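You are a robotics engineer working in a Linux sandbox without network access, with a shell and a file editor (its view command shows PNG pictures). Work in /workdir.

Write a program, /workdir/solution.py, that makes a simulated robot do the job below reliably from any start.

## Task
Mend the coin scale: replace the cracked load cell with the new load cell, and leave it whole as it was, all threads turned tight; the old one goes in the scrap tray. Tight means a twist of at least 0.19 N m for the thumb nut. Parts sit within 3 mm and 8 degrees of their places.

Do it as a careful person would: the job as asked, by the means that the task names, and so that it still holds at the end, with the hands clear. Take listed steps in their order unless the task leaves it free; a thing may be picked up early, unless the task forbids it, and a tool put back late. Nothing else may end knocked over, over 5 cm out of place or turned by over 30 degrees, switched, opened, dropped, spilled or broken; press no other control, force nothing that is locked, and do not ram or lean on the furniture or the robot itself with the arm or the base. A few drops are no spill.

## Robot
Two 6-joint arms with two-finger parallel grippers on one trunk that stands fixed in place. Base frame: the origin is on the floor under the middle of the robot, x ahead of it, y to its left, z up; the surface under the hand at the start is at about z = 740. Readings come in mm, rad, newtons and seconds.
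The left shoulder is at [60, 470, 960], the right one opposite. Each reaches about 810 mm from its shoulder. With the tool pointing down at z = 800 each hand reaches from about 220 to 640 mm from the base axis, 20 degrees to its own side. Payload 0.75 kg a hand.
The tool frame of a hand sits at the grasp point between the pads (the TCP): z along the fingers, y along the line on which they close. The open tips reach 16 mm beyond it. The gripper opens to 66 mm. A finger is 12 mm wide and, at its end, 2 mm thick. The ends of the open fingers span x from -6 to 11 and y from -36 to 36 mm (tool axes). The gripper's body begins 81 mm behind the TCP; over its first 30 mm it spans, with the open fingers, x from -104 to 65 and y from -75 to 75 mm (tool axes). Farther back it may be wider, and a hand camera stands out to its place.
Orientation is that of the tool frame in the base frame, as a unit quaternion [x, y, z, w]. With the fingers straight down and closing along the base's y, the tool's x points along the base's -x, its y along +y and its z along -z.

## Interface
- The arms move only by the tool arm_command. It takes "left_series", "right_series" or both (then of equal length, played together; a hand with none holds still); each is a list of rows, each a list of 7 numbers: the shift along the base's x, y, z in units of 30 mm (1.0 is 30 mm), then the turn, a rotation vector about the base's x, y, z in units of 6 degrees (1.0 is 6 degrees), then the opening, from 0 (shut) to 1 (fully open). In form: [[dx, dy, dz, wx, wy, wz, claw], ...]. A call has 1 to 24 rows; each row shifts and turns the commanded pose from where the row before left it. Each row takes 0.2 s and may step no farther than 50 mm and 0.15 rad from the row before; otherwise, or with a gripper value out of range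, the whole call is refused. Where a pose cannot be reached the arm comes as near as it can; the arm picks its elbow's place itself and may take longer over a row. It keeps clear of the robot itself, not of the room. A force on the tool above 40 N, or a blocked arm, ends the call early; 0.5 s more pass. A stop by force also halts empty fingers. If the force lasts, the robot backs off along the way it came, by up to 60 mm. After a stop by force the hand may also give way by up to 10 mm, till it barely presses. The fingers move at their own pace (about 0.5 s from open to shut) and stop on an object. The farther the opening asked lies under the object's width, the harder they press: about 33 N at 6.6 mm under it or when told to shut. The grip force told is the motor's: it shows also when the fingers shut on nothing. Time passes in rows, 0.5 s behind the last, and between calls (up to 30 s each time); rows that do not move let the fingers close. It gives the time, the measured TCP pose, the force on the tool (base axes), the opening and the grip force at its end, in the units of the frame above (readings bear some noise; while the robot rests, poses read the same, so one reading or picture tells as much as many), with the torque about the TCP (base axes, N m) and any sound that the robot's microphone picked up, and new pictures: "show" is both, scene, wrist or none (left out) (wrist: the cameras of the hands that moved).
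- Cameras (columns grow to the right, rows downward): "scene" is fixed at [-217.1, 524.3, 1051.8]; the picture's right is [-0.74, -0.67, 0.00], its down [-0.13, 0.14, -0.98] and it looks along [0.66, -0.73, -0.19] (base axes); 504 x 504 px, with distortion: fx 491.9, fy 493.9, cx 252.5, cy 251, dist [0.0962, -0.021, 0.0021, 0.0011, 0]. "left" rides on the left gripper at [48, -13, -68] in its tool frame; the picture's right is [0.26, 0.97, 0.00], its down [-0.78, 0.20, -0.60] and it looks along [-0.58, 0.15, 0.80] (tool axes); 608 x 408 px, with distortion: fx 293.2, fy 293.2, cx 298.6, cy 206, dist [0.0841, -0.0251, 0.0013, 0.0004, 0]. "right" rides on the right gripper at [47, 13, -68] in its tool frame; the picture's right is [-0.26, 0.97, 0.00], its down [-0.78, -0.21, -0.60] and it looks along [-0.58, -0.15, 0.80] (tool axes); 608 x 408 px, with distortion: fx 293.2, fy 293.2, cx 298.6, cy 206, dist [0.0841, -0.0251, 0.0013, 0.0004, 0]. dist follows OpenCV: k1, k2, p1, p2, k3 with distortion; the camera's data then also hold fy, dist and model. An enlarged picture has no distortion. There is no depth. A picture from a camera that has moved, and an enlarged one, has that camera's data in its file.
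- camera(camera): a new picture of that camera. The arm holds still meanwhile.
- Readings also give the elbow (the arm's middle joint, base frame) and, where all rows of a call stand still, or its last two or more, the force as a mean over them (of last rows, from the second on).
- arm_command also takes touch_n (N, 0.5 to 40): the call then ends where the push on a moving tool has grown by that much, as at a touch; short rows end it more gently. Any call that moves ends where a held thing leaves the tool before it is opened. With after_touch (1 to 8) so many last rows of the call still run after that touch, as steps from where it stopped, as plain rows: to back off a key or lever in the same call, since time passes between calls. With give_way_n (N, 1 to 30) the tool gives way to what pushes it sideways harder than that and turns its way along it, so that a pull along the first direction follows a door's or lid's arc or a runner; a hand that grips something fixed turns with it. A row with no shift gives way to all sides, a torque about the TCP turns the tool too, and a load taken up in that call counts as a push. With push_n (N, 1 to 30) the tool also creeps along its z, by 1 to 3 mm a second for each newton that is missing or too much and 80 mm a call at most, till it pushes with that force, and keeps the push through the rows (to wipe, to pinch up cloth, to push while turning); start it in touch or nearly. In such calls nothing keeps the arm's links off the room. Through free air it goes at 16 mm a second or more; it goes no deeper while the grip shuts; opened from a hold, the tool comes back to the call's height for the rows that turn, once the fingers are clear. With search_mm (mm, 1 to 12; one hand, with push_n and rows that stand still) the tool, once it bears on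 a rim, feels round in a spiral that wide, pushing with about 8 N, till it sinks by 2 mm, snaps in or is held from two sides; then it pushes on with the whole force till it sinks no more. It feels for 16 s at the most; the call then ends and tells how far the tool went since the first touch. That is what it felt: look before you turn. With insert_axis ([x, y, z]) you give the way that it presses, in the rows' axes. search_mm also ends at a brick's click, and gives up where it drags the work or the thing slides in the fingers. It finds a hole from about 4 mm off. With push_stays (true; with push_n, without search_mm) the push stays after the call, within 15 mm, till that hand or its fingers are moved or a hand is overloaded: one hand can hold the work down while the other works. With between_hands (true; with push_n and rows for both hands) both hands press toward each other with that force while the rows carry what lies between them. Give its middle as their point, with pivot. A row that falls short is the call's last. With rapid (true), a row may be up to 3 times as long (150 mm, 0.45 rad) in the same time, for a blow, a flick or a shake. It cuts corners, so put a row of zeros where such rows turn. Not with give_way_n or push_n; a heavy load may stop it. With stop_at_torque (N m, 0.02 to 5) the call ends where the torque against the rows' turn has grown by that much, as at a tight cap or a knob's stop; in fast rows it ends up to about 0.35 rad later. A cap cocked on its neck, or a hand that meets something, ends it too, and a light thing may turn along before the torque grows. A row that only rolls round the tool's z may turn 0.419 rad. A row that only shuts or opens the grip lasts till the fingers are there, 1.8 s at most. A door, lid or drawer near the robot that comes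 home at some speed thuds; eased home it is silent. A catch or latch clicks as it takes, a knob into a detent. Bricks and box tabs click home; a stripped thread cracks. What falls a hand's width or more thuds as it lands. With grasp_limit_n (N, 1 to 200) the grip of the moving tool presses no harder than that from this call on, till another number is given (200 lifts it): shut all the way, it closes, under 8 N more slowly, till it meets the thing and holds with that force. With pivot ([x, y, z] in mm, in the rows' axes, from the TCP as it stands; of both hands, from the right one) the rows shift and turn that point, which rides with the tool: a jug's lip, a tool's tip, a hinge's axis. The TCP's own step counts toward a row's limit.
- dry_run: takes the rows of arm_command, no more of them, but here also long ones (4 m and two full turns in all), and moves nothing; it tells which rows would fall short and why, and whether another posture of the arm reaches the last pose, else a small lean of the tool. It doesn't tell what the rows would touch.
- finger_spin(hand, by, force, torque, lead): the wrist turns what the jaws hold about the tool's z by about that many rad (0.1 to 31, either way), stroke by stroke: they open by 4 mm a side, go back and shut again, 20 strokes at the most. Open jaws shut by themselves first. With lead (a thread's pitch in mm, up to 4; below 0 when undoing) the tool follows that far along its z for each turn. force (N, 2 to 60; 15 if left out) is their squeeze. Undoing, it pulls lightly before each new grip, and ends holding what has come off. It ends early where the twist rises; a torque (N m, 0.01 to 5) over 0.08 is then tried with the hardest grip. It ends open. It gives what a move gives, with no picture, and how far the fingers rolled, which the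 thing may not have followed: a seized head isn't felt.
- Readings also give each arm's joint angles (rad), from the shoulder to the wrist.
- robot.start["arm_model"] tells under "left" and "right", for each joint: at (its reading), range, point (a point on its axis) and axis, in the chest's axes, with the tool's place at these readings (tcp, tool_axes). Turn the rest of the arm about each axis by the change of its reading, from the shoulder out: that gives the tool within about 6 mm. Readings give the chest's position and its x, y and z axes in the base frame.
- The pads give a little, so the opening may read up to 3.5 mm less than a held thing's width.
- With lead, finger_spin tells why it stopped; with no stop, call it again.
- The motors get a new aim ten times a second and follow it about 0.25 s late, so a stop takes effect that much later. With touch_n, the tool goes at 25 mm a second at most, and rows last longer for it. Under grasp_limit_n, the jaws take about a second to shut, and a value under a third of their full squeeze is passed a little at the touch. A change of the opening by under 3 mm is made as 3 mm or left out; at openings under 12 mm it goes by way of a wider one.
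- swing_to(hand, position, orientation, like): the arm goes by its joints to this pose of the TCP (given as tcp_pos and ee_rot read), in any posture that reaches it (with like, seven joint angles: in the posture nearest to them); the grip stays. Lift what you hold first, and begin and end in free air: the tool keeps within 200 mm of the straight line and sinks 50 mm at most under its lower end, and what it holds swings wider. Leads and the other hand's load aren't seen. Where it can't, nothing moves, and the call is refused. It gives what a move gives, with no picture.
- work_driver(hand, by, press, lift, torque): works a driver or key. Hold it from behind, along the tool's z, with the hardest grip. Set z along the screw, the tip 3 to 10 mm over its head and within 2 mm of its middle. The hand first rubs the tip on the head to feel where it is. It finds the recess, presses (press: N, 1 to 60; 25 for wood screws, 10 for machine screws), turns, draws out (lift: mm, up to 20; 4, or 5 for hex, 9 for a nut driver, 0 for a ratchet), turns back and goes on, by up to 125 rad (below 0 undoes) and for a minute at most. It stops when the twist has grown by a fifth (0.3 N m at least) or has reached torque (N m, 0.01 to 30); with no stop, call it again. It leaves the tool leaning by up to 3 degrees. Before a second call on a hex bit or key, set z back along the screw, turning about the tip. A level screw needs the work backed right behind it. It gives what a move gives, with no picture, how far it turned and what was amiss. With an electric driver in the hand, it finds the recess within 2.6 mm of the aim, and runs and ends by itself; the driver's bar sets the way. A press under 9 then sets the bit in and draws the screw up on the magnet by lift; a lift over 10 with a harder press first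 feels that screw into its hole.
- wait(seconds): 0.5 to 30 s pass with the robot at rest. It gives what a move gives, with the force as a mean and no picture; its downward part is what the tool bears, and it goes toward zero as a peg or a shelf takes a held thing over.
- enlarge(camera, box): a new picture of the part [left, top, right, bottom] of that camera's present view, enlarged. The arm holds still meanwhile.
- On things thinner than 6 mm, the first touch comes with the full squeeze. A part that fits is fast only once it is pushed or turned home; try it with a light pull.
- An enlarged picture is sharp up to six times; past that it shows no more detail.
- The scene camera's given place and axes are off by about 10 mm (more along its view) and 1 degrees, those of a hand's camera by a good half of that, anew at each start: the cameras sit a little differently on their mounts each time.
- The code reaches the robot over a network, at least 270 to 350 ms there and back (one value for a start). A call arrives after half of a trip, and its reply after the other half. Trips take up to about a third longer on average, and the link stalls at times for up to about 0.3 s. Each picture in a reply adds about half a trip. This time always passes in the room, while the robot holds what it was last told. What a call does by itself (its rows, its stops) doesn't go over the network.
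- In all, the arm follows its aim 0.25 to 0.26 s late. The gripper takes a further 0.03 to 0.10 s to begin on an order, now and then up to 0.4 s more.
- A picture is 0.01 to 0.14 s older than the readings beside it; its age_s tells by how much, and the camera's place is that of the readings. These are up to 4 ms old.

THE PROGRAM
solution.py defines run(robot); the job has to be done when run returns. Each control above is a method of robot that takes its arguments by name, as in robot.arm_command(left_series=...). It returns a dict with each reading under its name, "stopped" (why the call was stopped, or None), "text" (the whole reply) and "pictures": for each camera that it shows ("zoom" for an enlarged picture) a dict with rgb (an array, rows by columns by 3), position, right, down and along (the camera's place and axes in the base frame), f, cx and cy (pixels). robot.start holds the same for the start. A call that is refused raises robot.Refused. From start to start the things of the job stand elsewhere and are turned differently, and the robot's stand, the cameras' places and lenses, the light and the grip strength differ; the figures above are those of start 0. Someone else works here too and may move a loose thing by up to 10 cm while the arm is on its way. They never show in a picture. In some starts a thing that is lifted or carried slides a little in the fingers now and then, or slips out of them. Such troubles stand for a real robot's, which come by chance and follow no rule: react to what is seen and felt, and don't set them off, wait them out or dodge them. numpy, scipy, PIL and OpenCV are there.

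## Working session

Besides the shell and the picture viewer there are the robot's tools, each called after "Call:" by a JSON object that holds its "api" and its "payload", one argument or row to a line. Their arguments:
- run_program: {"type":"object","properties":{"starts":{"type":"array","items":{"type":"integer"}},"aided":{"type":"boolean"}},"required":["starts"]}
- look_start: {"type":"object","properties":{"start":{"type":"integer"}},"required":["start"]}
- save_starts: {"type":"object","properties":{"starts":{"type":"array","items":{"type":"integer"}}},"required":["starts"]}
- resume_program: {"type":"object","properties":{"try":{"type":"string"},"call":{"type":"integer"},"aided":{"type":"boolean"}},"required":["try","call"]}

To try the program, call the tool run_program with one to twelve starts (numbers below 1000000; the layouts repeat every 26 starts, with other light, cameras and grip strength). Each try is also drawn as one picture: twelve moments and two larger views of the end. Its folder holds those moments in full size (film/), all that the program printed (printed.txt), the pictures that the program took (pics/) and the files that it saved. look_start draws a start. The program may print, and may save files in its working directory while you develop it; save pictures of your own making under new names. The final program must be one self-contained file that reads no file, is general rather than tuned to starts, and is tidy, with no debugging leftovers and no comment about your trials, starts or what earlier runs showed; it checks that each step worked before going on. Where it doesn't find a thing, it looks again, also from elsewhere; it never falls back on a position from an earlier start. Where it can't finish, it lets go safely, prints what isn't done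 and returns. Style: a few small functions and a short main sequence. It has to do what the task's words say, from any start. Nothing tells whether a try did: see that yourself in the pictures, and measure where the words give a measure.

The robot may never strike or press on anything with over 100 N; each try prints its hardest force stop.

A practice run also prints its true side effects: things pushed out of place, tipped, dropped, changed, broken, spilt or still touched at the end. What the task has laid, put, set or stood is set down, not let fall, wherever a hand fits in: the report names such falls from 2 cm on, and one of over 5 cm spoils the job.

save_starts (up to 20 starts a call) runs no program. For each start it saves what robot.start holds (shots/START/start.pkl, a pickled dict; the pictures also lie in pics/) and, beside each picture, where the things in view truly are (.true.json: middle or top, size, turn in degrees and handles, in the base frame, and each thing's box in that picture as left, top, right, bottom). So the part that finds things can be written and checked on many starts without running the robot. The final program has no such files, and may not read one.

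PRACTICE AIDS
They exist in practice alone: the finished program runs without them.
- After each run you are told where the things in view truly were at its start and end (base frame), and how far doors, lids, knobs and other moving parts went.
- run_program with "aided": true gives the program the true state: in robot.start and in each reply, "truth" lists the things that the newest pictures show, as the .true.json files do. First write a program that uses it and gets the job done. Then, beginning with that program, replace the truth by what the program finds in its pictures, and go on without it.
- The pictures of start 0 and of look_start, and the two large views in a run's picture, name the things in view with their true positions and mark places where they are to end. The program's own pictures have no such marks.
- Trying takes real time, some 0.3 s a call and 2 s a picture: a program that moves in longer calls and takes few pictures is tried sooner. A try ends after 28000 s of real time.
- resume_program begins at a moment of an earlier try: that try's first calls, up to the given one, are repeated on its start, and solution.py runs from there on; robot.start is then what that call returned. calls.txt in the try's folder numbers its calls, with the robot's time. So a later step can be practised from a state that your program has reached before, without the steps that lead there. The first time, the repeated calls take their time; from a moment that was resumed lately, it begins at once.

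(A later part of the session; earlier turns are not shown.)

```bash
cd /workdir && cat src/40_arm.py
```

```text
# ---------------------------------------------------------------- an arm

# The joints are base, shoulder, elbow, forearm, wrist and tool; they turn about the z or y of the link before.
JOINTS, AXES, KINK = [0, 1, 3, 4, 5, 6], (2, 1, 1, 2, 1, 2), np.array([0, 1, -1, 0, 0, 0]) * np.arctan(0.2)
# By how much the soft joints yield to weight and to friction (rad; DROOP and DRAG for each mm of lever).
DROOP, DRAG = np.array([0, 5.3, 2.4, 0, 0, 0]) / 1e5, np.array([0, 2.5, 0.9, 0, 0, 0]) / 1e5
PLAY = np.array([5.2, 0, 3.4, 1.2, 0.3, 4.5]) / 1000
# How unsure the commanded pose (mm, degrees), the joints' further sag (rad) and their friction are at first,
# how much the joints scatter at the end of a move, and how far a stop upsets their aims (rad).
SLACK = np.r_[2, 2, 4, 0.4, 0.4, 0.6, np.array([1.5, 3, 3, 1.5, 1.5, 1.5]) / 1000, np.full(6, 0.35)]
SCATTER, UPSET = np.array([[0.8, 1, 1, 2, 2.5, 3], [3, 7, 7, 3, 5, 15]]) / 1000
# How far the true pose may be from that by the motors: for good, and till the arm has moved on.
LASTING = np.r_[0.03, 0.015, 0.015, 0.05, 0.05, 0.05, 30, 30, 10, 0.4, 0.4, 5, 1.2, 1.2, 1.2, 0.4, 0.4, 0.4]
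PASSING = np.r_[1, 1, 1, 0.25, 0.25, 0.25]
# A fine move aims the fingertips and their yaw, with the shoulder and the wrist's joints alone.
FINE = np.array([[1, 0, 0, 0, -0.35, 0], [0, 1, 0, 0.35, 0, 0], [0, 0, 1, 0, 0, 0], [0, 0, 0, 0, 0, 1]])
NIMBLE = [1, 3, 4, 5]


class Trouble(Exception):
    """A step did not work."""


def skew(v):
    return np.array([[0, -v[2], v[1]], [v[2], 0, -v[0]], [-v[1], v[0], 0]])


def kalman(doubt, H, noise, miss):
    """The correction that a measurement asks for, the doubt that remains, and how surprising it was."""
    spread = inv(H @ doubt @ H.T + noise)
    gain = doubt @ H.T @ spread
    doubt = doubt - gain @ H @ doubt
    return gain @ miss, (doubt + doubt.T) / 2, miss @ spread @ miss


class Linkage:
    """An arm's geometry by its motors, in the base's axes."""

    def __init__(self, start, name):
        model, self.side = start['arm_model'][name], 1 if name == 'left' else -1
        self.shoulder = pose(start['chest position']) @ pose(model['point'][1])
        chain = [*np.array(model['point'])[[1, 3, 5]], model['tcp']]
        self.upper, self.fore, self.hand = norm(np.diff(chain, axis=0), axis=1)
        self.limits = np.array(model['range'])[JOINTS] + KINK[:, None]

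    def angles(self, reading):
        return np.array(reading)[JOINTS] * np.where(np.array(AXES) == 2, -self.side, 1) + KINK

    def forward(self, q):
        """The tool's pose, and how it changes with each joint."""
        T, frames = self.shoulder, []
        for axis, angle, length in zip(AXES, np.degrees(q), (0, self.upper, self.fore, 0, 0, self.hand)):
            frames.append((T[:3, axis], T[:3, 3]))
            T = T @ pose(turn=SAME[axis, :3] * angle) @ pose((0, 0, length))
        axes, pivots = np.moveaxis(frames, 1, 0)
        return T, np.vstack([np.cross(axes, T[:3, 3] - pivots).T, np.degrees(axes).T])

    def inverse(self, T):
        """The joint angles for a pose of the tool, or for the nearest that does not stretch the arm straight."""
        x, y, z = carry(T, (0, 0, -self.hand)) - self.shoulder[:3, 3]
        a, b = self.upper, self.fore
        bend = np.arccos(np.clip((x * x + y * y + z * z - a * a - b * b) / (2 * a * b), -0.85, 0.95))
        yaw, pitch = np.arctan2(y, x), np.arctan2(np.hypot(x, y), z) - np.arctan2(b * np.sin(bend), a + b * np.cos(bend))
        M = (at(yaw=np.degrees(yaw)) @ pose(turn=(0, np.degrees(pitch + bend), 0))).T @ T
        return np.array([yaw, pitch, bend, np.arctan2(M[1, 2], M[0, 2]), np.arccos(M[2, 2]), np.arctan2(M[2, 1], -M[2, 0])])


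class Arm(Linkage):
    """An arm that learns its errors from pictures; its poses are the tool's, in the scale's axes.

    The errors are the joints' offsets, those of the base and the tool, and a rest that fades with travel.
    From where its joints come to rest it also learns what it has to ask of them."""

    def __init__(self, robot, name):
        super().__init__(robot.start, name)
        self.robot, self.name, self.opening, self.mount = robot, name, 66, None
        self.base, self.errors, self.doubt = np.eye(4), np.zeros(24), np.diag(np.r_[LASTING, PASSING] ** 2)
        self.sag, self.rub, self.lag, self.slack = np.zeros(6), np.ones(6), np.zeros(6), np.diag(SLACK ** 2)
        self.q = self.angles(robot.start[name + '_joint angles'])
        self.read(robot.start)
        self.aim = self.aim_for(self.q)

    def placed(self, q, errors=None):
        offsets, base, tool, rest = (self.errors if errors is None else errors).reshape(4, 6)
        return nudged(pose(base[:3], base[3:]) @ self.base @ self.forward(q + offsets)[0] @ pose(tool[:3], tool[3:]), rest)

    def solve(self, goal):
        offsets, base, tool, rest = self.errors.reshape(4, 6)
        goal = inv(pose(base[:3], base[3:]) @ self.base) @ nudged(goal, -rest) @ inv(pose(tool[:3], tool[3:]))
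        return (self.inverse(goal) - offsets + np.pi) % (2 * np.pi) - np.pi

    def solve_fine(self, goal):
        q, turned = np.r_[self.q[:3], self.solve(goal)[3:]], np.kron(np.eye(2), self.base[:3, :3])
        for _ in range(3):
            q[NIMBLE] += np.linalg.solve((FINE @ turned @ self.forward(q)[1])[:, NIMBLE], FINE @ gap(self.placed(q), goal))
        return q

    def strain(self, goal):
        """How near to the end of its reach the arm is at this pose: 0 is easy, inf is beyond it."""
        q = self.solve(goal)
        room = np.minimum(q - self.limits[:, 0], self.limits[:, 1] - q).min()
        if not 0.42 < q[2] < 2.5 or q[4] < 0.55 or room < 0.12:
            return np.inf
        return max(0, 0.8 - q[2]) ** 2 * 20

    @property
    def now(self):
        return self.placed(self.q)

    @property
    def view(self):
        """Takes the scale's axes to the camera's."""
        return self.mount @ inv(self.now)

    def read(self, reply):
        told = pose(reply[self.name + '_tcp_pos'], Rotation.from_quat(reply[self.name + '_ee_rot']).as_rotvec(True))
        q = self.angles(reply[self.name + '_joint angles'])
        T, J = self.forward(q)
        q = q + kalman(np.eye(6) * 0.0006 ** 2, J, np.diag(np.repeat([0.15, 0.055], 3) ** 2), gap(T, told))[0]
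        fade = np.r_[np.ones(18), np.full(6, np.exp(-0.02 - norm(q - self.q) / 0.4))]
        self.errors = self.errors * fade
        self.doubt = self.doubt * np.outer(fade, fade) + np.diag(
            np.r_[LASTING * 0.003, PASSING] ** 2 * (1 - fade[-1] ** 2))
        self.slack += np.diag(np.r_[SLACK[:6] ** 2 / 300, SLACK[6:12] ** 2 * norm((q - self.q)[:3]) / 20, np.zeros(6)])
        self.q, self.reply, self.width = q, reply, reply[self.name + '_gripper_width']
        self.push, self.twist = reply[self.name + '_contact_force'][2], reply[self.name + '_moment'][2]

    def sensitivity(self):
        steps = np.diag(np.r_[LASTING, PASSING] / 100)
        return np.column_stack([gap(self.now, self.placed(self.q, self.errors + s)) / s.sum() for s in steps])

    def learn(self, seen, noise):
        """Take in a sighting of the tool's pose, with its covariance; one that is far off is refused."""
        step, doubt, surprise = kalman(self.doubt, self.sensitivity(), noise, gap(self.now, seen))
        if surprise > 50:
            self.doubt[18:, 18:] += np.diag(4 * PASSING ** 2)
            return False
        self.errors, self.doubt = self.errors + step, doubt
        return True

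    def photo(self):
        return Photo(self.robot.camera(camera=self.name)['pictures'][self.name])

    def close_up(self, photo, point):
        """An enlarged picture round a point that is given in the tool's axes."""
        half = photo.size / 8
        middle = photo.project(carry(self.mount, [point]))[0].clip(half, photo.size - half)
        box = np.r_[middle - half, middle + half].astype(int).tolist()
        return Photo(self.robot.enlarge(camera=self.name, box=box)['pictures']['zoom'])

    def friction(self, q):
        return self.lag * (PLAY + DRAG * np.abs(self.forward(q)[1][2]))

    def aim_for(self, q):
        """The pose to ask for so that the soft joints come to rest at q."""
        return self.forward(q + DROOP * self.forward(q)[1][2] + self.sag + self.rub * self.friction(q))[0]

    def swayed(self):
        """How the joints give way to a change of the commanded pose: a shift, and a turn about the tool's axes."""
        T, J = self.forward(self.q)
        return inv(J) @ np.block([[np.eye(3), np.zeros((3, 3))], [np.zeros((3, 3)), T[:3, :3]]])

    def adapt(self, goal):
        """Learn from how the joints that have moved missed the angles they were sent to."""
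        sway = self.swayed()
        noise = np.diag(np.where(np.abs(self.lag) > 0.5, SCATTER, 0.05) ** 2) + 0.5 * sway[:, :3] @ sway[:, :3].T
        H = np.c_[sway, -np.eye(6), -np.diag(self.friction(goal))]
        step, self.slack, _ = kalman(self.slack, H, noise, self.q - goal)
        self.aim = pose(step[:3]) @ self.aim @ pose(turn=step[3:6])
        self.sag, self.rub = self.sag + step[6:12], (self.rub + step[12:]).clip(0.3, 2.5)

    def halt(self):
        """A stop sets the commanded pose anew, to about where it bears the arm's weight."""
        upset = inv(self.swayed()) * UPSET
        self.aim, self.lag = self.forward(self.q + 0.85 * DROOP * self.forward(self.q)[1][2])[0], np.zeros(6)
        self.slack[:6, :6] += upset @ upset.T

    def rows_to(self, q):
        aim = self.aim_for(q)
        step, self.aim = gap(self.aim, aim), aim
        count = int(max(norm(step[:3]) / 48, norm(step[3:]) / 25)) + 1
        return [[*(step[:3] / 30 / count), *(step[3:] / 6 / count), self.opening / 66]] * count

    def follow(self, path, free=True, opening=None, **options):
        """Open or shut the fingers, then run through these joint angles; gives the reason for a stop.

        Each joint is led by its friction; one that is to stand still is eased to where friction holds it best."""
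        path, rows = np.unwrap([self.q, *path], axis=0).clip(*(self.limits + [0.04, -0.04]).T), []
        self.lag = self.lag * ((np.ptp(path, axis=0) > 0.001) & (opening is None))
        if opening is not None:
            rows += self.rows_to(self.q)
            self.opening = min(opening, 66)
            rows += self.rows_to(self.q)
        for step, q in zip(np.diff(path, axis=0), path[1:]):
            self.lag = np.clip(self.lag + step / 0.002, -1, 1)
            rows += self.rows_to(q)
        for part in np.array_split(np.array(rows), (len(rows) + 23) // 24):
            rapid = {'rapid': True} if norm(part[:, 3:6], axis=1).max() > 1.4 else {}
            self.read(self.robot.arm_command(**{self.name + '_series': part.tolist()}, **rapid, **options))
            if self.reply['stopped']:
                self.halt()
                return self.reply['stopped']
        if free and self.push < 5:
            self.adapt(path[-1])
        return None

    def line(self, start, goal, pace=30):
        """Poses along a straight line, with a soft start and end; the hand turns as the joints would have it."""
        first, last = self.solve(start), self.solve(goal)
        turns = np.abs(last - first) @ [1, 0, 0, 1, 1, 0.4]
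        count, poses = int(1.4 * max(norm(gap(start, goal)[:3]) / pace, turns / 0.12)) + 1, []
        for t in (1 - np.cos(np.arange(1, count + 1) / count * np.pi)) / 2:
            poses.append(self.placed(first + t * (last - first)))
            poses[-1][:3, 3] = start[:3, 3] + t * (goal[:3, 3] - start[:3, 3])
        return poses

    def move(self, *goals, pace=30, **options):
        way = [T for a, b in zip((self.now,) + goals, goals) for T in self.line(a, b, pace)]
        return self.follow([self.solve(T) for T in way], **options)

    def press(self, goals):
        """Make a fine step to each of these poses, which the held thing may be kept from."""
        return self.follow([self.solve_fine(goal) for goal in goals], free=False)

    def nearer(self, T, by):
        """The pose T, shifted level toward the shoulder."""
        inward = (self.base @ self.shoulder)[:2, 3] - T[:2, 3]
        return at(*(by * inward / norm(inward))) @ T

    def run_up(self, goal):
        """A pose a little above the goal and nearer the shoulder: on the way from there all joints move."""
        return raised(self.nearer(goal, 2.5), 7)

    def trim(self, goal, within, height):
        """Creep up on a pose in free air, sideways and in height; tells whether it was there already."""
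        for count, within in enumerate([within] * 4 + [3]):
            miss = FINE @ gap(self.now, goal)
            if abs(miss[2]) < height and norm(miss * [1, 1, 0, 0.8]) < within:
                return count == 0
            if abs(miss[2]) < height and norm(gap(self.now, goal)[3:5]) < 1.5 and count < 4:
                self.follow([self.solve_fine(raised(goal, -miss[2]))])
            else:
                self.move(self.run_up(goal), goal, pace=6)
        if norm(gap(self.now, goal)[:3]) > 5:
            raise Trouble(f'the {self.name} hand cannot get to its place')
        return False

    def open(self, width):
        self.follow([], free=False, opening=width)
```

```bash
cd /workdir && cat src/50_bench.py
```

```text
# ---------------------------------------------------------------- what lies on the bench

# How far a fit may stray from what is expected (mm, degrees): in the tool's axes for a held thing, else level.
HELD, SLID = (2.5, 0.4, 2.5, 0.6, 2, 0.6), (10, 0.5, 10, 1, 15, 1)
ON_STUD, SEATED = (0.4, 0.4, 4, 0.5, 0.5, 0.1), (0.8, 0.8, 1.5, 0.7, 0.5, 1.2)
# The turns after which a thing rests on the board.
UPRIGHT, TOPPLED, ON_END = [(0, 0, 0)], [(0, 180, 0), (0, 90, 0), (0, -90, 0)], [(90, 0, 0), (-90, 0, 0)]
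HALF_TURN = [(0, 0, 0), (0, 0, 180)]


class Thing:
    """A loose thing, long along its y; its pose is in the scale's axes, or in the tool's while an arm holds it.

    It looks the same after the turns in twins. It is gripped at one of its holds (cost, yaw, y) with the
    fingertips at the height low, and slides by depth onto its seat, which lies at mount on the thing
    under it, or on the scale."""

    def __init__(self, name, colour, shape, size, twins, holds=(), low=0, depth=0, mount=SAME, under=None):
        self.name, self.shape, self.size, self.colour = name, shape, np.array(size), colour
        self.mark = LABELS if shape is CELL else shape.points
        self.holds, self.low, self.depth, self.mount, self.under = holds, low, depth, mount, under
        self.pose, self.seated, self.lost, self.width, self.holder = self.seat, True, False, size[0], None
        self.middle, self.blur = at(z=size[2] / 2), 2.5 + norm(size) / 40
        self.twins = [self.middle @ pose(turn=turn) @ inv(self.middle) for turn in twins]

    @property
    def seat(self):
        return (self.under.pose if self.under.seated else self.under.seat) @ self.mount if self.under else self.mount

    @property
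    def sits(self):
        return (np.abs(gap(self.seat, self.pose)) < [3, 3, 2.8, 6, 6, 6]).all()

    def snug(self):
        """Put its pose right for a thing on its seat, which leaves it play only sideways and in yaw."""
        off = six(inv(self.seat) @ self.pose)
        self.pose, self.seated = self.seat @ at(off[0], yaw=off[5]), True

    def lose(self, why):
        self.pose = self.holder.now @ self.pose if self.holder else self.pose
        self.holder, self.seated, self.lost = None, False, True
        raise Trouble(f'the {self.name} {why}')

    def height(self, P):
        """How far it is off the ground at the pose P."""
        return over_ground(carry(P, np.vstack(self.shape.corners))).min()

    def across(self, grip):
        return self.size[np.abs(grip[:3, 1]).argmax()]

    def resting(self, turns):
        """Its poses on the board after these turns."""
        return [at(z=np.abs(T[2, :3]) @ self.size / 2) @ T @ inv(self.middle) for T in (pose(turn=t) for t in turns)]

    def face(self, direction):
        """The normal of its face that is nearest to a direction, both in its own axes."""
        normal = direction * (np.abs(direction) == np.abs(direction).max())
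        normal = direction * [1, 1, 0] if self.shape is NUT and not normal[2] else normal
        return normal / norm(normal)

    def slant(self, axis):
        """The turn, in the outer axes, that would set one of its faces square to that axis."""
        turn = np.cross(self.pose[:3, :3] @ self.face(self.pose[axis, :3]), SAME[axis, :3])
        return np.degrees(turn) / np.sinc(norm(turn) / np.pi)

    def squared(self):
        """Its pose in the hand, put right so that it lies flat against both pads."""
        T = self.pose @ self.middle
        return nudged(T, np.r_[0, -T[1, 3], 0, self.slant(1)]) @ inv(self.middle)

    def coloured(self, photo, T, blockers):
        """How much of its mark, as far as the picture shows it, has its colour."""
        points = carry(T, self.mark[~self.shape.hides(inv(T)[:3, 3], self.mark)])
        pixels = photo.project(points)
        u, v = pixels[photo.inside(pixels) & ~hidden(points, blockers)].round().astype(int).T
        near = cv2.dilate(photo.colour(self.colour).astype(np.uint8), np.ones((9, 9), np.uint8))
        return (near[v, u].sum() + 2) / (len(u) + 4)


def sideways(*spots):
    """The holds across a thing at these (cost, y), with the camera on either side."""
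    return [(cost + 0.4 * (yaw > 0), yaw, y) for (cost, y), yaw in product(spots, (-90, 90))]


def upright(x, y, z, yaw=0, lean=0):
    """A tool pose whose camera looks along yaw, with the fingers leaning that way."""
    return at(x, y, z, yaw) @ pose(turn=(0, -lean, 0)) @ DOWN


class Bench:
    CELLS = np.stack(np.meshgrid(np.arange(-188, 100, 4.0), np.arange(-368, 370, 4.0), [0], indexing='ij'), -1)[:, :, 0]

    def __init__(self, robot):
        self.arms = [Arm(robot, 'left'), Arm(robot, 'right')]
        self.free = np.zeros(self.CELLS.shape[:2], bool)
        cell = CELL, (22, 130, 22), UPRIGHT, sideways((0, 22), (0.7, 8), (3, -22), (3, 40)), 5, 6.5, ON_PINS
        self.old, self.new = Thing('cracked load cell', 'red', *cell), Thing('new load cell', 'green', *cell)
        self.plate = Thing('clamp plate', 'blue', PLATE, (28, 78, 9), HALF_TURN + [(180, 0, 0), (0, 180, 0)],
                           sideways((0, 0), (2, -24), (2, 24)), 2.5, 18, at(0, STUD_Y, 50, 90))
        self.nuts = [Thing('thumb nut', 'brass', NUT, (26, 26, 13), UPRIGHT, [(0, a, 0) for a in range(0, 360, 30)],
                           2.8, 3, at(x, STUD_Y, 58.8)) for x in (-STUD_X, STUD_X)]
        self.carrier = Thing('scoop carrier', 'grey', CARRIER, (30, 60, 20), HALF_TURN,
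                             sideways((0, 0), (2, -18), (2, 18)), 5, 8.7, ON_CELL, self.new)
        self.scoop = Thing('coin scoop', 'grey', SCOOP, (56, 103, 27.2), HALF_TURN,
                           [(0, 90, -20), (0, -90, 20)] + sideways((2, 0)), 13, 7, ON_CARRIER, self.carrier)
        self.tray = Thing('scrap tray', 'red', TRAY, (100, 190, 30), HALF_TURN)
        self.things = [self.old, self.new, self.plate, *self.nuts, self.carrier, self.scoop, self.tray]
        for thing, y in ((self.new, 200), (self.tray, -200)):
            thing.pose, thing.seated, thing.lost = at(y=y), False, True

    def cells(self, points):
        return ((points[:, :2] - self.CELLS[0, 0, :2]) / 4).round().astype(np.int32)

    def lying(self, but=()):
        return [t for t in self.things if not t.lost and not t.holder and t not in but]

    def obstacles(self, but=()):
        return [(BASE, SAME)] + [(t.shape, t.pose) for t in self.lying(but)]

    def load(self, arm):
        return [t for t in self.things if t.holder is arm]

    def blockers(self, arm, but=(), base=True):
        """What may hide things from this arm's camera, the fingers first."""
        view = arm.view
        return ([(fingers(round(arm.width)), arm.mount, 1.0)] + [(BASE, view, -1)] * base
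                + [(t.shape, arm.mount @ t.pose, 1.5) for t in self.load(arm) if t not in but]
                + [(t.shape, view @ t.pose, 0.3) for t in self.lying(but)])

    def scale(self):
        return joined([(BASE, SAME)] + [(t.shape, t.pose) for t in self.things if t.seated])

    def sight_scale(self, arm, photo, start=None):
        """Correct the arm's errors by the scale as the picture shows it."""
        lever, H = np.eye(6), arm.sensitivity()
        lever[:3, 3:] = -np.radians(skew(arm.now[:3, 3]))
        doubt = np.sqrt(np.diag(inv(lever) @ H @ arm.doubt @ H.T @ inv(lever).T))
        T, share, cover = find(photo, self.scale(), arm.view if start is None else start,
                               self.blockers(arm, [t for t in self.things if t.seated], False),
                               3 * doubt + [2, 2, 2, 0.5, 0.5, 0.5], 8 + 6 * norm(doubt[:3]))
        noise = 9 * lever @ cover @ lever.T + np.diag(np.square([0.1, 0.1, 0.1, 0.05, 0.05, 0.05]))
        return share > 0.5 and arm.learn(inv(T) @ arm.mount, noise)

    def jolt(self, by):
        """Allow for the board having been pushed by about that much."""
        for arm in self.arms:
            arm.doubt[[6, 7, 11], [6, 7, 11]] += np.square([by, by, by / 4])

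    def chart(self, arm, photo):
        """Note which of the board's cells the picture shows bare."""
        points = carry(arm.view, self.CELLS.reshape(-1, 3))
        pixels = photo.project(points)
        index = np.flatnonzero(photo.inside(pixels) & (points[:, 2] > 0.4 * norm(points, axis=1)) & (points[:, 2] < 400))
        u, v = pixels[index].round().astype(int).T
        shown = ~photo.cover(self.blockers(arm))[v, u]
        self.free.flat[index[shown]] = photo.colour('board')[v, u][shown]

    def look(self, arm):
        photo = arm.photo()
        self.sight_scale(arm, photo)
        self.chart(arm, photo)
        return photo

    def spot(self, arm, photo, thing, guess, spread, reach=0):
        """Fit a thing near its guessed pose; tells whether it is there."""
        view, frame = (arm.mount, SAME) if thing.holder else (arm.view, levelled(guess @ thing.middle))
        own, blockers = inv(frame) @ guess, self.blockers(arm, [thing])
        T, share, _ = find(photo, joined([(thing.shape, own)]), view @ frame, blockers, spread, reach, spread is HELD)
        thing.pose = inv(view) @ T @ own if share > 0.5 else thing.pose
        return share > 0.5

    def spot_lying(self, arm, photo, thing):
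        """Fit a thing where it was last known to lie, level unless it leans; one that is not there is lost."""
        frame = levelled(thing.pose @ thing.middle)
        slant = thing.slant(2) @ frame[:3, :3]
        leans = np.abs(slant) > 2.5
        guess = frame @ pose(turn=slant * ~leans) @ inv(frame) @ thing.pose
        spread = np.r_[8, 8, 2, 0.6 + 2.4 * leans[:2], 8]
        if not self.spot(arm, photo, thing, guess, spread, 30) or thing.height(thing.pose) < -thing.blur - 4:
            thing.lose('does not lie as it did')

    def sight(self, arm):
        """A new picture, with what it takes to search it later."""
        return self.look(arm), self.blockers(arm), arm.view


# ---------------------------------------------------------------- finding a thing whose place is not known

def guesses(thing, sight, spot, radius, turns):
    """The poses that fit the patches of a thing's colour in a picture, within radius of a spot on the board."""
    photo, blockers, view = sight
    mask = photo.colour(thing.colour) & (norm(photo.ground(view) - spot, axis=2) < radius) & ~photo.cover(blockers[:1])
    near, known = photo.project(carry(view, [(*spot, 10)])), photo.cover(blockers[1:])
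    pixels = blobs(mask & ~known, near, 4) + blobs(mask & known, near, 2)
    spread = (20, 20, 5, 3, 1, 15) if turns is UPRIGHT else [10] * 6
    fits = hunt(photo, view, thing.shape, thing.mark.mean(0), pixels, blockers, spread, thing.resting(turns))
    return [inv(view) @ T for T, share, _ in fits if share > 0.5][:4]


def possible(thing, P, sight):
    """Whether a thing can lie at the pose P: in nothing else, and not in the air."""
    points, others = carry(P, thing.shape.points), [(shape, inv(sight[2]) @ T) for shape, T, _ in sight[1][1:]]
    near, sunk = (thing.height(P) < margin or any(shape.holds(carry(inv(T), points), margin) for shape, T in others)
                  for margin in (10, -thing.blur))
    twin = any(shape is thing.shape and norm(gap(T @ thing.middle, P @ thing.middle)[:3]) < 10 for shape, T in others)
    return near and not sunk and not twin


def weigh(thing, guess, sights, spread):
    """Fit a guessed pose to all the pictures; gives its merit and the pose.

    Edges that are found and the right colour speak for it, missing ones against it."""
    frame = levelled(guess @ thing.middle)
    shape, merit = joined([(thing.shape, inv(frame) @ guess)]), 0
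    F = settle([(photo, shape, blockers, view) for photo, blockers, view in sights], frame, frame, spread, WIDE)[0]
    P = F @ inv(frame) @ guess
    for photo, blockers, view in sights if possible(thing, P, sights[0]) else ():
        T, share, _ = settle([(photo, thing.shape, blockers, SAME)], view @ P, view @ P, [0.7] * 6, (3, 2, 1.4, 1, 1))
        length = photo.outline(thing.shape, T, blockers)[3].sum() * norm(T[:3, 3]) / norm(thing.size) / photo.focus[0]
        merit += (share + 0.2 * thing.coloured(photo, T, blockers) - 0.65) * length
    return merit, P


def discover(thing, sights, spot, radius, turns=UPRIGHT):
    """Search the pictures for a lost thing, resting after one of the turns; tells whether they agree on a pose."""
    poses = [thing.pose, raised(thing.pose, -thing.height(thing.pose)), raised(thing.seat, 3)]
    poses += [P for sight in sights for P in guesses(thing, sight, spot, radius, turns)]
    core, spread = pose(thing.shape.corners[0].mean(0)), (9, 9, 5, 2, 1, 9) if turns is UPRIGHT else (9, 9, 5, 12, 12, 9)
    for _ in range(3):
        merit, P = max((weigh(thing, P, sights, spread) for P in poses), key=lambda fit: fit[0])
        poses = [P @ core @ at(yaw=yaw) @ pose(turn=turn) @ inv(core) for yaw, turn in product((0, 180), turns[:4])]
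    if merit < 0.2:
        return False
    if thing.shape is NUT:
        P = P @ at(yaw=np.degrees(np.arctan2(-P[2, 0], P[2, 1])))
    thing.pose = min((P @ twin for twin in thing.twins), key=lambda T: tilt_of(T) + norm(gap(thing.pose, T)[3:]) / 4)
    return True


# ---------------------------------------------------------------- getting to know the bench

def rest(arm):
    """Take the hand up and out of the other one's way."""
    goal = arm.base @ upright(270, 450 * arm.side, 970, -30 * arm.side)
    if norm(gap(arm.now, goal)[:3]) > 60:
        arm.move(raised(arm.now, max(0, 130 - arm.now[2, 3])), goal, pace=40)


def calibrate_camera(arm):
    """Find the camera's true place on the hand from the fingers in its pictures."""
    views = []
    for width in (15, 40, 66):
        arm.open(width)
        photo = arm.photo()
        views.append((photo, fingers(arm.width, 8), (), SAME))
    told, fits = inv(photo.told) @ arm.forward(arm.q)[0], []
    for depth in range(-24, 25, 6):
        T = at(z=depth) @ told
        shift = scan(*views[-1][:2], T, (), 60, 3)[1]
        T = pose(np.r_[shift * (97 + depth) / photo.focus, 0]) @ T
        fits.append(settle(views, T, told, (6, 6, 6, 0.5, 0.5, 0.5), WIDE))
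    T, share, _ = max(fits, key=lambda fit: fit[1])
    if share > 0.5:
        arm.mount = T
    return share > 0.5


def find_scale(bench, arm):
    """Look for the scale by its blue plate, and move the arm's axes to it."""
    photo = arm.photo()
    blockers = [(fingers(66), arm.mount, 1.0)]
    pixels = blobs(photo.colour('blue') & ~photo.cover(blockers), photo.middle, 10)
    for T, share, _ in hunt(photo, arm.view, bench.scale(), np.array([0, STUD_Y, 57]), pixels, blockers,
                            (30, 30, 30, 6, 6, 10))[:1]:
        if share > 0.6:
            found = inv(arm.view) @ T
            arm.base = inv(at(*found[:2, 3], 0, yaw_of(found))) @ arm.base
            return bench.sight_scale(arm, photo, T)
    return False


def get_bearings(bench, arm):
    calibrated = False
    for x, y, yaw in ((370, 120, -40), (390, 20, 0), (370, 200, -10), (400, 40, -70), (300, 100, -20)):
        arm.move(arm.base @ upright(x, y * arm.side, 970, yaw * arm.side, 5))
        calibrated = calibrated or calibrate_camera(arm)
        if calibrated and find_scale(bench, arm):
            return
    raise Trouble(f'the {arm.name} camera did not find the scale')


def viewpoints(arm):
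    """Poses from which this arm's camera sees its side of the board."""
    poses = [upright(x, y * arm.side, z, yaw * arm.side, lean) for x, y, z, yaw, lean in (
        (-120, 20, 190, 0, -10), (-60, 90, 150, -60, 10), (10, 200, 180, -100, -10), (-30, 230, 220, -30, -10),
        (-140, 220, 230, 0, -10), (-60, 230, 170, -60, 10), (-150, 110, 170, -20, 10))]
    return [T for T in poses if arm.strain(T) < np.inf][:5]


def survey(bench):
    """Let each arm learn its errors, chart the board, and look out for the new cell and the tray."""
    for arm in bench.arms:
        arm.base = at(z=-749)
        rest(arm)
    for arm in bench.arms[::-1]:
        get_bearings(bench, arm)
        sights = []
        for T in viewpoints(arm):
            arm.move(T)
            sights.append(bench.sight(arm))
        rest(arm)
        for thing in (bench.new, bench.tray):
            thing.lost = thing.lost and not discover(thing, sights, (-60, 200 * arm.side), 260)
```

```bash
cd /workdir && cat src/60_skills.py
```

```text
# ---------------------------------------------------------------- planning a grip and a way

LEANS, STEEP = (0, 8, -8, 16, -16, 24, -24, 30, -30), (35, -35, 40, -40, 45, -45, 50, -50, 55, -55)


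def clashes(bench, arm, T, width, but=(), tight=False):
    """Whether the hand at this pose would touch the table, a thing, the robot's stand or what stands behind."""
    for part, margin in ((fingers(min(width, 66)), 1.5 - 2.5 * tight), (PALM, 6 - 3 * tight)):
        points = carry(T, part.points)
        x, _, z = carry(inv(arm.base), points).T
        if over_ground(points).min() < 5 * min(margin, 0) or any((x < 200) & (z < 850)):
            return True
        if BEHIND.holds(points, -45 * tight):
            return True
        if any(part.touches(shape, inv(T) @ P, margin) for shape, P in bench.obstacles(but)):
            return True
    return False


def leeway(bench, arm, thing, grip, place):
    """By how much the fingers can open round the thing at that place; 0 where they do not fit."""
    for spare in (14, 7):
        if not clashes(bench, arm, place @ grip, thing.across(grip) + spare, [thing], spare < 14):
            return spare
    return 0


def grip_on(thing, yaw, y, lean, rest=SAME):
    """The tool's pose in the thing's axes, when that lies in one of its rests."""
    T, spot = upright(0, 0, 0, yaw, lean), carry(rest @ thing.middle, (0, y, 0))
    low = thing.low if tilt_of(rest) < 45 else max(1.5, spot[2] - 6)
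    return inv(rest) @ at(*(spot - carry(T, (0, 0, 12)))[:2], low - carry(T, FINGER[:2])[:, 2].min()) @ T


def grips_on(thing, start, leans):
    """The (cost, grip) that suit a thing as it lies at start."""
    rest = max(thing.resting(UPRIGHT + TOPPLED + ON_END), key=lambda T: T[2, :3] @ start[2, :3])
    for lean, (cost, yaw, y), turn in product(leans, thing.holds, (0, 90) if abs(rest[2, 1]) > 0.5 else (0,)):
        grip = grip_on(thing, yaw + turn, y, lean, rest)
        if thing.face(grip[:3, 1]) @ grip[:3, 1] > 0.99:
            T = start @ grip
            yield cost + (180 - tilt_of(T)) / 10 + 5 * abs(T[2, 1]), grip


def grip_cost(bench, arm, thing, grip, place):
    """What it costs to hold the thing at a place, and above it; inf where the arm cannot."""
    T = place @ grip
    if T[2, 2] > -0.55 or abs(T[2, 1]) > 0.6:
        return np.inf
    strain = arm.strain(raised(T, min(45, max(20, 88 - place[2, 3]))))
    return strain + {14: 0, 7: 5, 0: np.inf}[leeway(bench, arm, thing, grip, place)] if strain < np.inf else np.inf


def best_place(bench, arm, thing, grip, places, limit=np.inf):
    """The cheapest (cost, pose) of the places, given alike, for this grip; its cost has to stay under limit."""
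    best = np.inf, None
    for extra, place in sorted(places, key=lambda p: p[0]):
        if extra >= min(limit, best[0]):
            break
        best = min(best, (extra + grip_cost(bench, arm, thing, grip, place), place), key=lambda p: p[0])
    return best


def plan(bench, thing, start, places, leans=LEANS):
    """The best (cost, arm, grip, place) to take a thing from start to one of the places."""
    best, least = (np.inf, None, None, None), min((cost for cost, _ in places), default=np.inf)
    for (cost, grip), arm in product(sorted(grips_on(thing, start, leans), key=lambda g: g[0]), bench.arms):
        if cost + least < best[0]:
            cost += grip_cost(bench, arm, thing, grip, start)
        if cost + least < best[0]:
            extra, place = best_place(bench, arm, thing, grip, places, best[0] - cost)
            best = min(best, (cost + extra, arm, grip, place), key=lambda p: p[0])
    return best


def free_places(bench, thing, yaws, turns=UPRIGHT):
    """The poses on the board, after these turns, that leave room for the thing and the fingers."""
    free, places = bench.free.astype(np.uint8), []
    for shape, P in bench.obstacles([thing]):
        cv2.fillConvexPoly(free, cv2.convexHull(bench.cells(carry(P, shape.points))[:, ::-1].copy()), 0)
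    for T in (at(yaw=yaw) @ rest for yaw, rest in product(yaws, thing.resting(turns))):
        half = np.abs(carry(T, thing.shape.points)[:, :2]).max(0)
        size = 2 * ((half + np.where(half < 29, 20, 10)) // 4).astype(int) + 1
        room = cv2.erode(free, np.ones(size, np.uint8), borderType=cv2.BORDER_CONSTANT, borderValue=0) > 0
        places += [at(*point) @ T for point in bench.CELLS[::2, ::2][room[::2, ::2]]]
    return places


def off_middle(bench, place):
    """How far a place is from the stretch before the scale where the hands pass things on; 1 at its rim."""
    x, y, _ = place[:3, 3] - (-135, bench.arms[0].base[1, 3], 0)
    return max(abs(x) / 70, abs(y) / 160)


def parking(bench, thing, yaws, turns=UPRIGHT):
    """Free places with their cost: best close by, and out of the way."""
    return [(norm(place[:2, 3]) / 200 + 4 * (off_middle(bench, place) < 1), place)
            for place in free_places(bench, thing, yaws, turns)]


def halfway(bench, thing, turns):
    """A few free places in the stretch where the hands pass things on."""
    return [place for yaw, turn in product(range(0, 360, 30), turns) for place in sorted(
        free_places(bench, thing, [yaw], [turn]), key=lambda T: off_middle(bench, T))[:160:20 * len(turns)]]


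def route(bench, thing, places):
    """A plan for the whole way, else for a part after which another grip goes on; and whether it is whole.

    A toppled thing is stood on its end, and from there laid down upright."""
    cost, *whole = plan(bench, thing, thing.pose, places)
    if cost < 7:
        return *whole, True
    for turns, leans in ((UPRIGHT, LEANS), (ON_END, STEEP), (ON_END, LEANS), (TOPPLED, STEEP)):
        goals = places[::len(places) // 30 + 1]
        places = [(plan(bench, thing, place, goals, leans)[0], place) for place in halfway(bench, thing, turns)]
        detour, *part = plan(bench, thing, thing.pose, places, LEANS + STEEP)
        if min(cost, detour) < np.inf:
            return (*whole, True) if cost < detour + 2 else (*part, False)
    thing.lose('lies where neither hand can move it')


def hand_points(bench, arm):
    """Points on the hand and its load, in the tool's axes."""
    hand = fingers(round(max(arm.width, arm.opening)))
    return np.vstack([hand.points, *hand.corners, PALM.points] + [carry(t.pose, t.shape.points) for t in bench.load(arm)])


def check_grip(arm, thing):
    if abs(arm.width - thing.width + 0.6) > 2.5:
        thing.lose('is not in the fingers')


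def check_move(bench, arm, stop):
    """A move has to run to its end, with the load still in the hand."""
    for thing in bench.load(arm):
        check_grip(arm, thing)
    if stop:
        raise Trouble(f'the {arm.name} hand was stopped on its way')


def go(bench, arm, *goals, **options):
    check_move(bench, arm, arm.move(*goals, **options))


def arch(bench, arm, way):
    """The poses of a way, raised so that the hand and its load pass over all that lies along it."""
    boxes = np.array([(c.min(0), c.max(0)) for shape, P in bench.obstacles() for c in (carry(P, c) for c in shape.corners)])
    hand, least, heights = hand_points(bench, arm), 18 if bench.load(arm) else 38, []
    for T in way:
        points = carry(T, hand)
        over = ((points[:, None, :2] > boxes[:, 0, :2] - 20) & (points[:, None, :2] < boxes[:, 1, :2] + 20)).all(2)
        heights.append(T[2, 3] + max(0, ((over * boxes[:, 1, 2]).max(1).clip(least) + 12 - points[:, 2]).max()))
    heights = np.minimum(np.maximum.accumulate(heights), np.maximum.accumulate(heights[::-1])[::-1])
    apart = np.abs(np.subtract.outer(*[np.arange(len(way))] * 2))
    return [raised(T, z - T[2, 3]) for T, z in zip(way, (heights - 15 * (apart - 1).clip(0)).max(1))]


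def travel(bench, arm, goal):
    """Go up, across and down to a pose; slowly and low with a load."""
    for other in bench.arms:
        if other is not arm:
            rest(other)
    start, pace = arm.now, 22 if bench.load(arm) else 30
    if norm(gap(start, goal)[:2]) < 15 and norm(gap(start, goal)[3:]) < 10:
        return go(bench, arm, goal)
    way = arch(bench, arm, [start] + arm.line(start, goal, pace))
    way = arm.line(start, way[0], pace) + way[1:-1] + arm.line(way[-1], goal, pace)
    check_move(bench, arm, arm.follow([arm.solve(T) for T in way]))


# ---------------------------------------------------------------- taking and setting down

def above(thing, T, clearance):
    """The tool's pose T, drawn up along the pads till the fingertips are that far above the thing."""
    up, P = UP - T[2, 1] * T[:3, 1], thing.pose @ thing.middle
    rise = P[2, 3] + np.abs(P[2, :3]) @ thing.size / 2 + clearance - carry(T, FINGER[:2])[:, 2].min()
    return pose(up * rise / up[2]) @ T


def reach_for(bench, arm, thing, grip, spot):
    """Bring the open fingers round a thing, which spot finds anew in each picture."""
    thing.width = thing.across(grip)
    arm.opening = min(66, thing.width + max(7, leeway(bench, arm, thing, grip, thing.pose)))
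    travel(bench, arm, above(thing, thing.pose @ grip, 16))
    for clearance in (5, None):
        spot(bench.look(arm))
        goal = above(thing, thing.pose @ grip, clearance) if clearance else thing.pose @ grip
        go(bench, arm, arm.run_up(goal), goal, pace=12)
        arm.trim(goal, 2 if clearance else 1.5, 3 if clearance else 1.8)


def check_hold(bench, arm, thing):
    """See how the thing sits in the fingers now; gives the picture."""
    check_grip(arm, thing)
    photo = bench.look(arm)
    if not bench.spot(arm, photo, thing, thing.squared(), HELD, 12):
        bench.spot(arm, photo, thing, thing.squared(), SLID, 50)
    if thing.shape is NUT:
        bench.spot(arm, arm.close_up(photo, (thing.pose @ thing.middle)[:3, 3]), thing, thing.squared(), HELD, 24)
    return photo


def draw_up(bench, arm, thing, height):
    """Draw the held thing straight up; one that holds the hand back is given up."""
    goal = raised(arm.now, height)
    go(bench, arm, goal, pace=6, free=False)
    if gap(arm.now, goal)[2] > 5 and arm.push < -8:
        thing.lose('is caught')
    check_hold(bench, arm, thing)


def lift(bench, arm, thing):
    """Take the gripped thing off whatever it sits on."""
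    check_grip(arm, thing)
    thing.pose, thing.holder, thing.seated = inv(arm.now) @ thing.pose, arm, False
    thing.pose = thing.squared()
    draw_up(bench, arm, thing, thing.depth + 14)


def take(bench, arm, thing, grip):
    reach_for(bench, arm, thing, grip, lambda photo: thing.seated or bench.spot_lying(arm, photo, thing))
    arm.open(0)
    lift(bench, arm, thing)


def release(bench, arm, thing):
    """Let go and back off; gives a picture from there."""
    check_grip(arm, thing)
    spare = np.clip(leeway(bench, arm, thing, inv(thing.pose), arm.now @ thing.pose), 7, 12)
    thing.pose, thing.holder = arm.now @ thing.pose, None
    arm.move(above(thing, arm.now, 14), pace=15, opening=thing.width + spare)
    return bench.look(arm)


def hover(bench, arm, thing, place, height):
    travel(bench, arm, raised(place, height) @ inv(thing.pose))
    return check_hold(bench, arm, thing)


def lower(bench, arm, thing, place):
    goal = raised(place, -3) @ inv(thing.pose)
    arm.move(arm.run_up(raised(goal, 5)), goal, pace=10, free=False)
    bench.spot_lying(arm, release(bench, arm, thing), thing)


def set_down(bench, arm, thing, place):
    hover(bench, arm, thing, place, 30)
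    if bench.free[tuple(bench.cells(carry(place, thing.shape.points)).T)].mean() < 0.8:
        raise Trouble(f'the place for the {thing.name} is taken')
    lower(bench, arm, thing, place)


def park(bench, arm, thing, yaws=(0, 180, 90, -90)):
    """Set a held thing down on a free place, upright where the grip allows."""
    for turns in (UPRIGHT, ON_END, TOPPLED):
        place = best_place(bench, arm, thing, inv(thing.pose), parking(bench, thing, yaws, turns))[1]
        if place is not None:
            return set_down(bench, arm, thing, place)
    raise Trouble(f'there is no room for the {thing.name}')


def lay_in_tray(bench, arm, thing, place):
    within = inv(levelled(bench.tray.pose)) @ place
    bench.spot_lying(arm, hover(bench, arm, thing, place, 42), bench.tray)
    place = levelled(bench.tray.pose) @ within
    go(bench, arm, raised(place, 42) @ inv(thing.pose))
    lower(bench, arm, thing, place)


def bring(bench, thing, places, put=set_down):
    """Take a thing to the best of the places, in several goes where one grip does not do."""
    for _ in range(5):
        arm, grip, place, whole = route(bench, thing, places)
        take(bench, arm, thing, grip)
        if whole:
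            return put(bench, arm, thing, place)
        set_down(bench, arm, thing, place)
    raise Trouble(f'the {thing.name} did not get to its place')


# ---------------------------------------------------------------- looking for a lost thing

def lookouts(bench, arm, point, distance):
    """Poses all round a point from which the arm's camera sees it between the open fingers."""
    back, poses = pose((0.44 * distance - 48, 0, 68 - 0.9 * distance)), []
    for yaw in range(0, 360, 30):
        poses += islice((T for T in (upright(*point, yaw, lean) @ back for lean in (-10, 5, 20, 35))
                         if arm.strain(T) < 3 and not clashes(bench, arm, raised(T, -15), 66)), 1)
    return poses


def look_round(bench, point, distance):
    """Pictures of a point from three sides, by the arm that gets round it best."""
    choices, sights = [(arm, lookouts(bench, arm, point, distance)) for arm in bench.arms], []
    arm, poses = max(choices, key=lambda choice: len(choice[1]))
    for T in sorted(poses[::max(1, len(poses) // 3)][:3], key=lambda T: arm.solve(T)[5]):
        arm.opening = 66
        travel(bench, arm, T)
        sights.append(bench.sight(arm))
    return sights


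def search(bench, thing):
    """Look for a lost thing round the place where it was, then farther and farther off, and again from close by."""
    turns = UPRIGHT if thing is bench.tray else UPRIGHT + TOPPLED + ON_END[:1]
    last = carry(thing.pose, thing.middle[:3, 3])[:2]
    for spot in [last, *sorted(product((-150, -30, 90), range(-320, 321, 160)), key=lambda spot: norm(spot - last))]:
        sights = look_round(bench, (*spot, 20), 240)
        if sights and discover(thing, sights, spot, 170, turns):
            middle, size = carry(thing.pose, thing.middle[:3, 3]), norm(thing.size)
            if discover(thing, look_round(bench, middle, 115 + 0.6 * size) or sights, middle[:2], size, turns):
                thing.lost = False
                return
    raise Trouble(f'the {thing.name} is nowhere to be seen')


# ---------------------------------------------------------------- fitting a thing on its pins, studs or peg

def off_seat(bench, arm, thing, seat):
    """See how far the held thing is beside its seat, and how far above it."""
    check_hold(bench, arm, thing)
    off = gap(seat, arm.now @ thing.pose)
    return norm(off[:2]), off[2]


def align(bench, arm, thing, seat):
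    """Bring a held thing just above the start of its way down onto its seat."""
    goal = raised(seat, thing.depth + 4) @ inv(thing.pose)
    go(bench, arm, arm.run_up(goal), goal, pace=6)
    for _ in range(4):
        check_hold(bench, arm, thing)
        if arm.trim(raised(seat, thing.depth + 4) @ inv(thing.pose), 0.7, 2.2):
            return


def engage(bench, arm, thing, seat):
    """Press the thing lightly on, and rub it round where it does not drop in; tells whether it has."""
    start = arm.now
    down = off_seat(bench, arm, thing, seat)[1] - thing.depth + 5
    tries = [[raised(start, -down * t) for t in (0.3, 0.6, 0.8, 1)]]
    for radius in (2, 4):
        spiral = zip(np.r_[np.linspace(radius / 2, radius, 15), 0], np.arange(16) * 0.85)
        tries.append([at(r * np.cos(a), r * np.sin(a), -down) @ arm.nearer(start, 1) for r, a in spiral])
    for goals in tries:
        arm.press(goals)
        beside, height = off_seat(bench, arm, thing, seat)
        if beside > 3.2 or height < thing.depth - 1.7:
            return beside < 3.2
    return False


def push_home(bench, arm, thing, seat):
    """Slide the thing the rest of its way down; tells whether it got there."""
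    for near in (2, 3.3):
        arm.move(raised(arm.now, -gap(seat, arm.now @ thing.pose)[2] - 3), pace=4, free=False)
        if off_seat(bench, arm, thing, seat)[1] < near:
            return True
    return False


def insert(bench, arm, thing, seat):
    """Set a held thing onto its seat. Each try aims nearer the shoulder, since the arm stretches as it presses."""
    for nearer in (0.6, 1.2, 1.8, 0):
        align(bench, arm, thing, arm.nearer(seat, nearer))
        if engage(bench, arm, thing, seat) and (thing.shape is NUT or push_home(bench, arm, thing, seat)):
            return
        bench.jolt(0.5)
        draw_up(bench, arm, thing, thing.depth + 12 - gap(seat, arm.now @ thing.pose)[2])
    raise Trouble(f'the {thing.name} did not go onto its seat')


def seat_on(bench, arm, thing, seat):
    """Fit a held thing on its seat, after a last look at the thing that bears it."""
    photo, under = hover(bench, arm, thing, seat, thing.depth + 16), thing.under
    if under and bench.spot(arm, photo, under, under.pose, SEATED):
        under.snug()
    insert(bench, arm, thing, thing.seat)
    if not bench.spot(arm, release(bench, arm, thing), thing, thing.seat, SEATED) or not thing.sits:
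        thing.lose('does not sit right')
```

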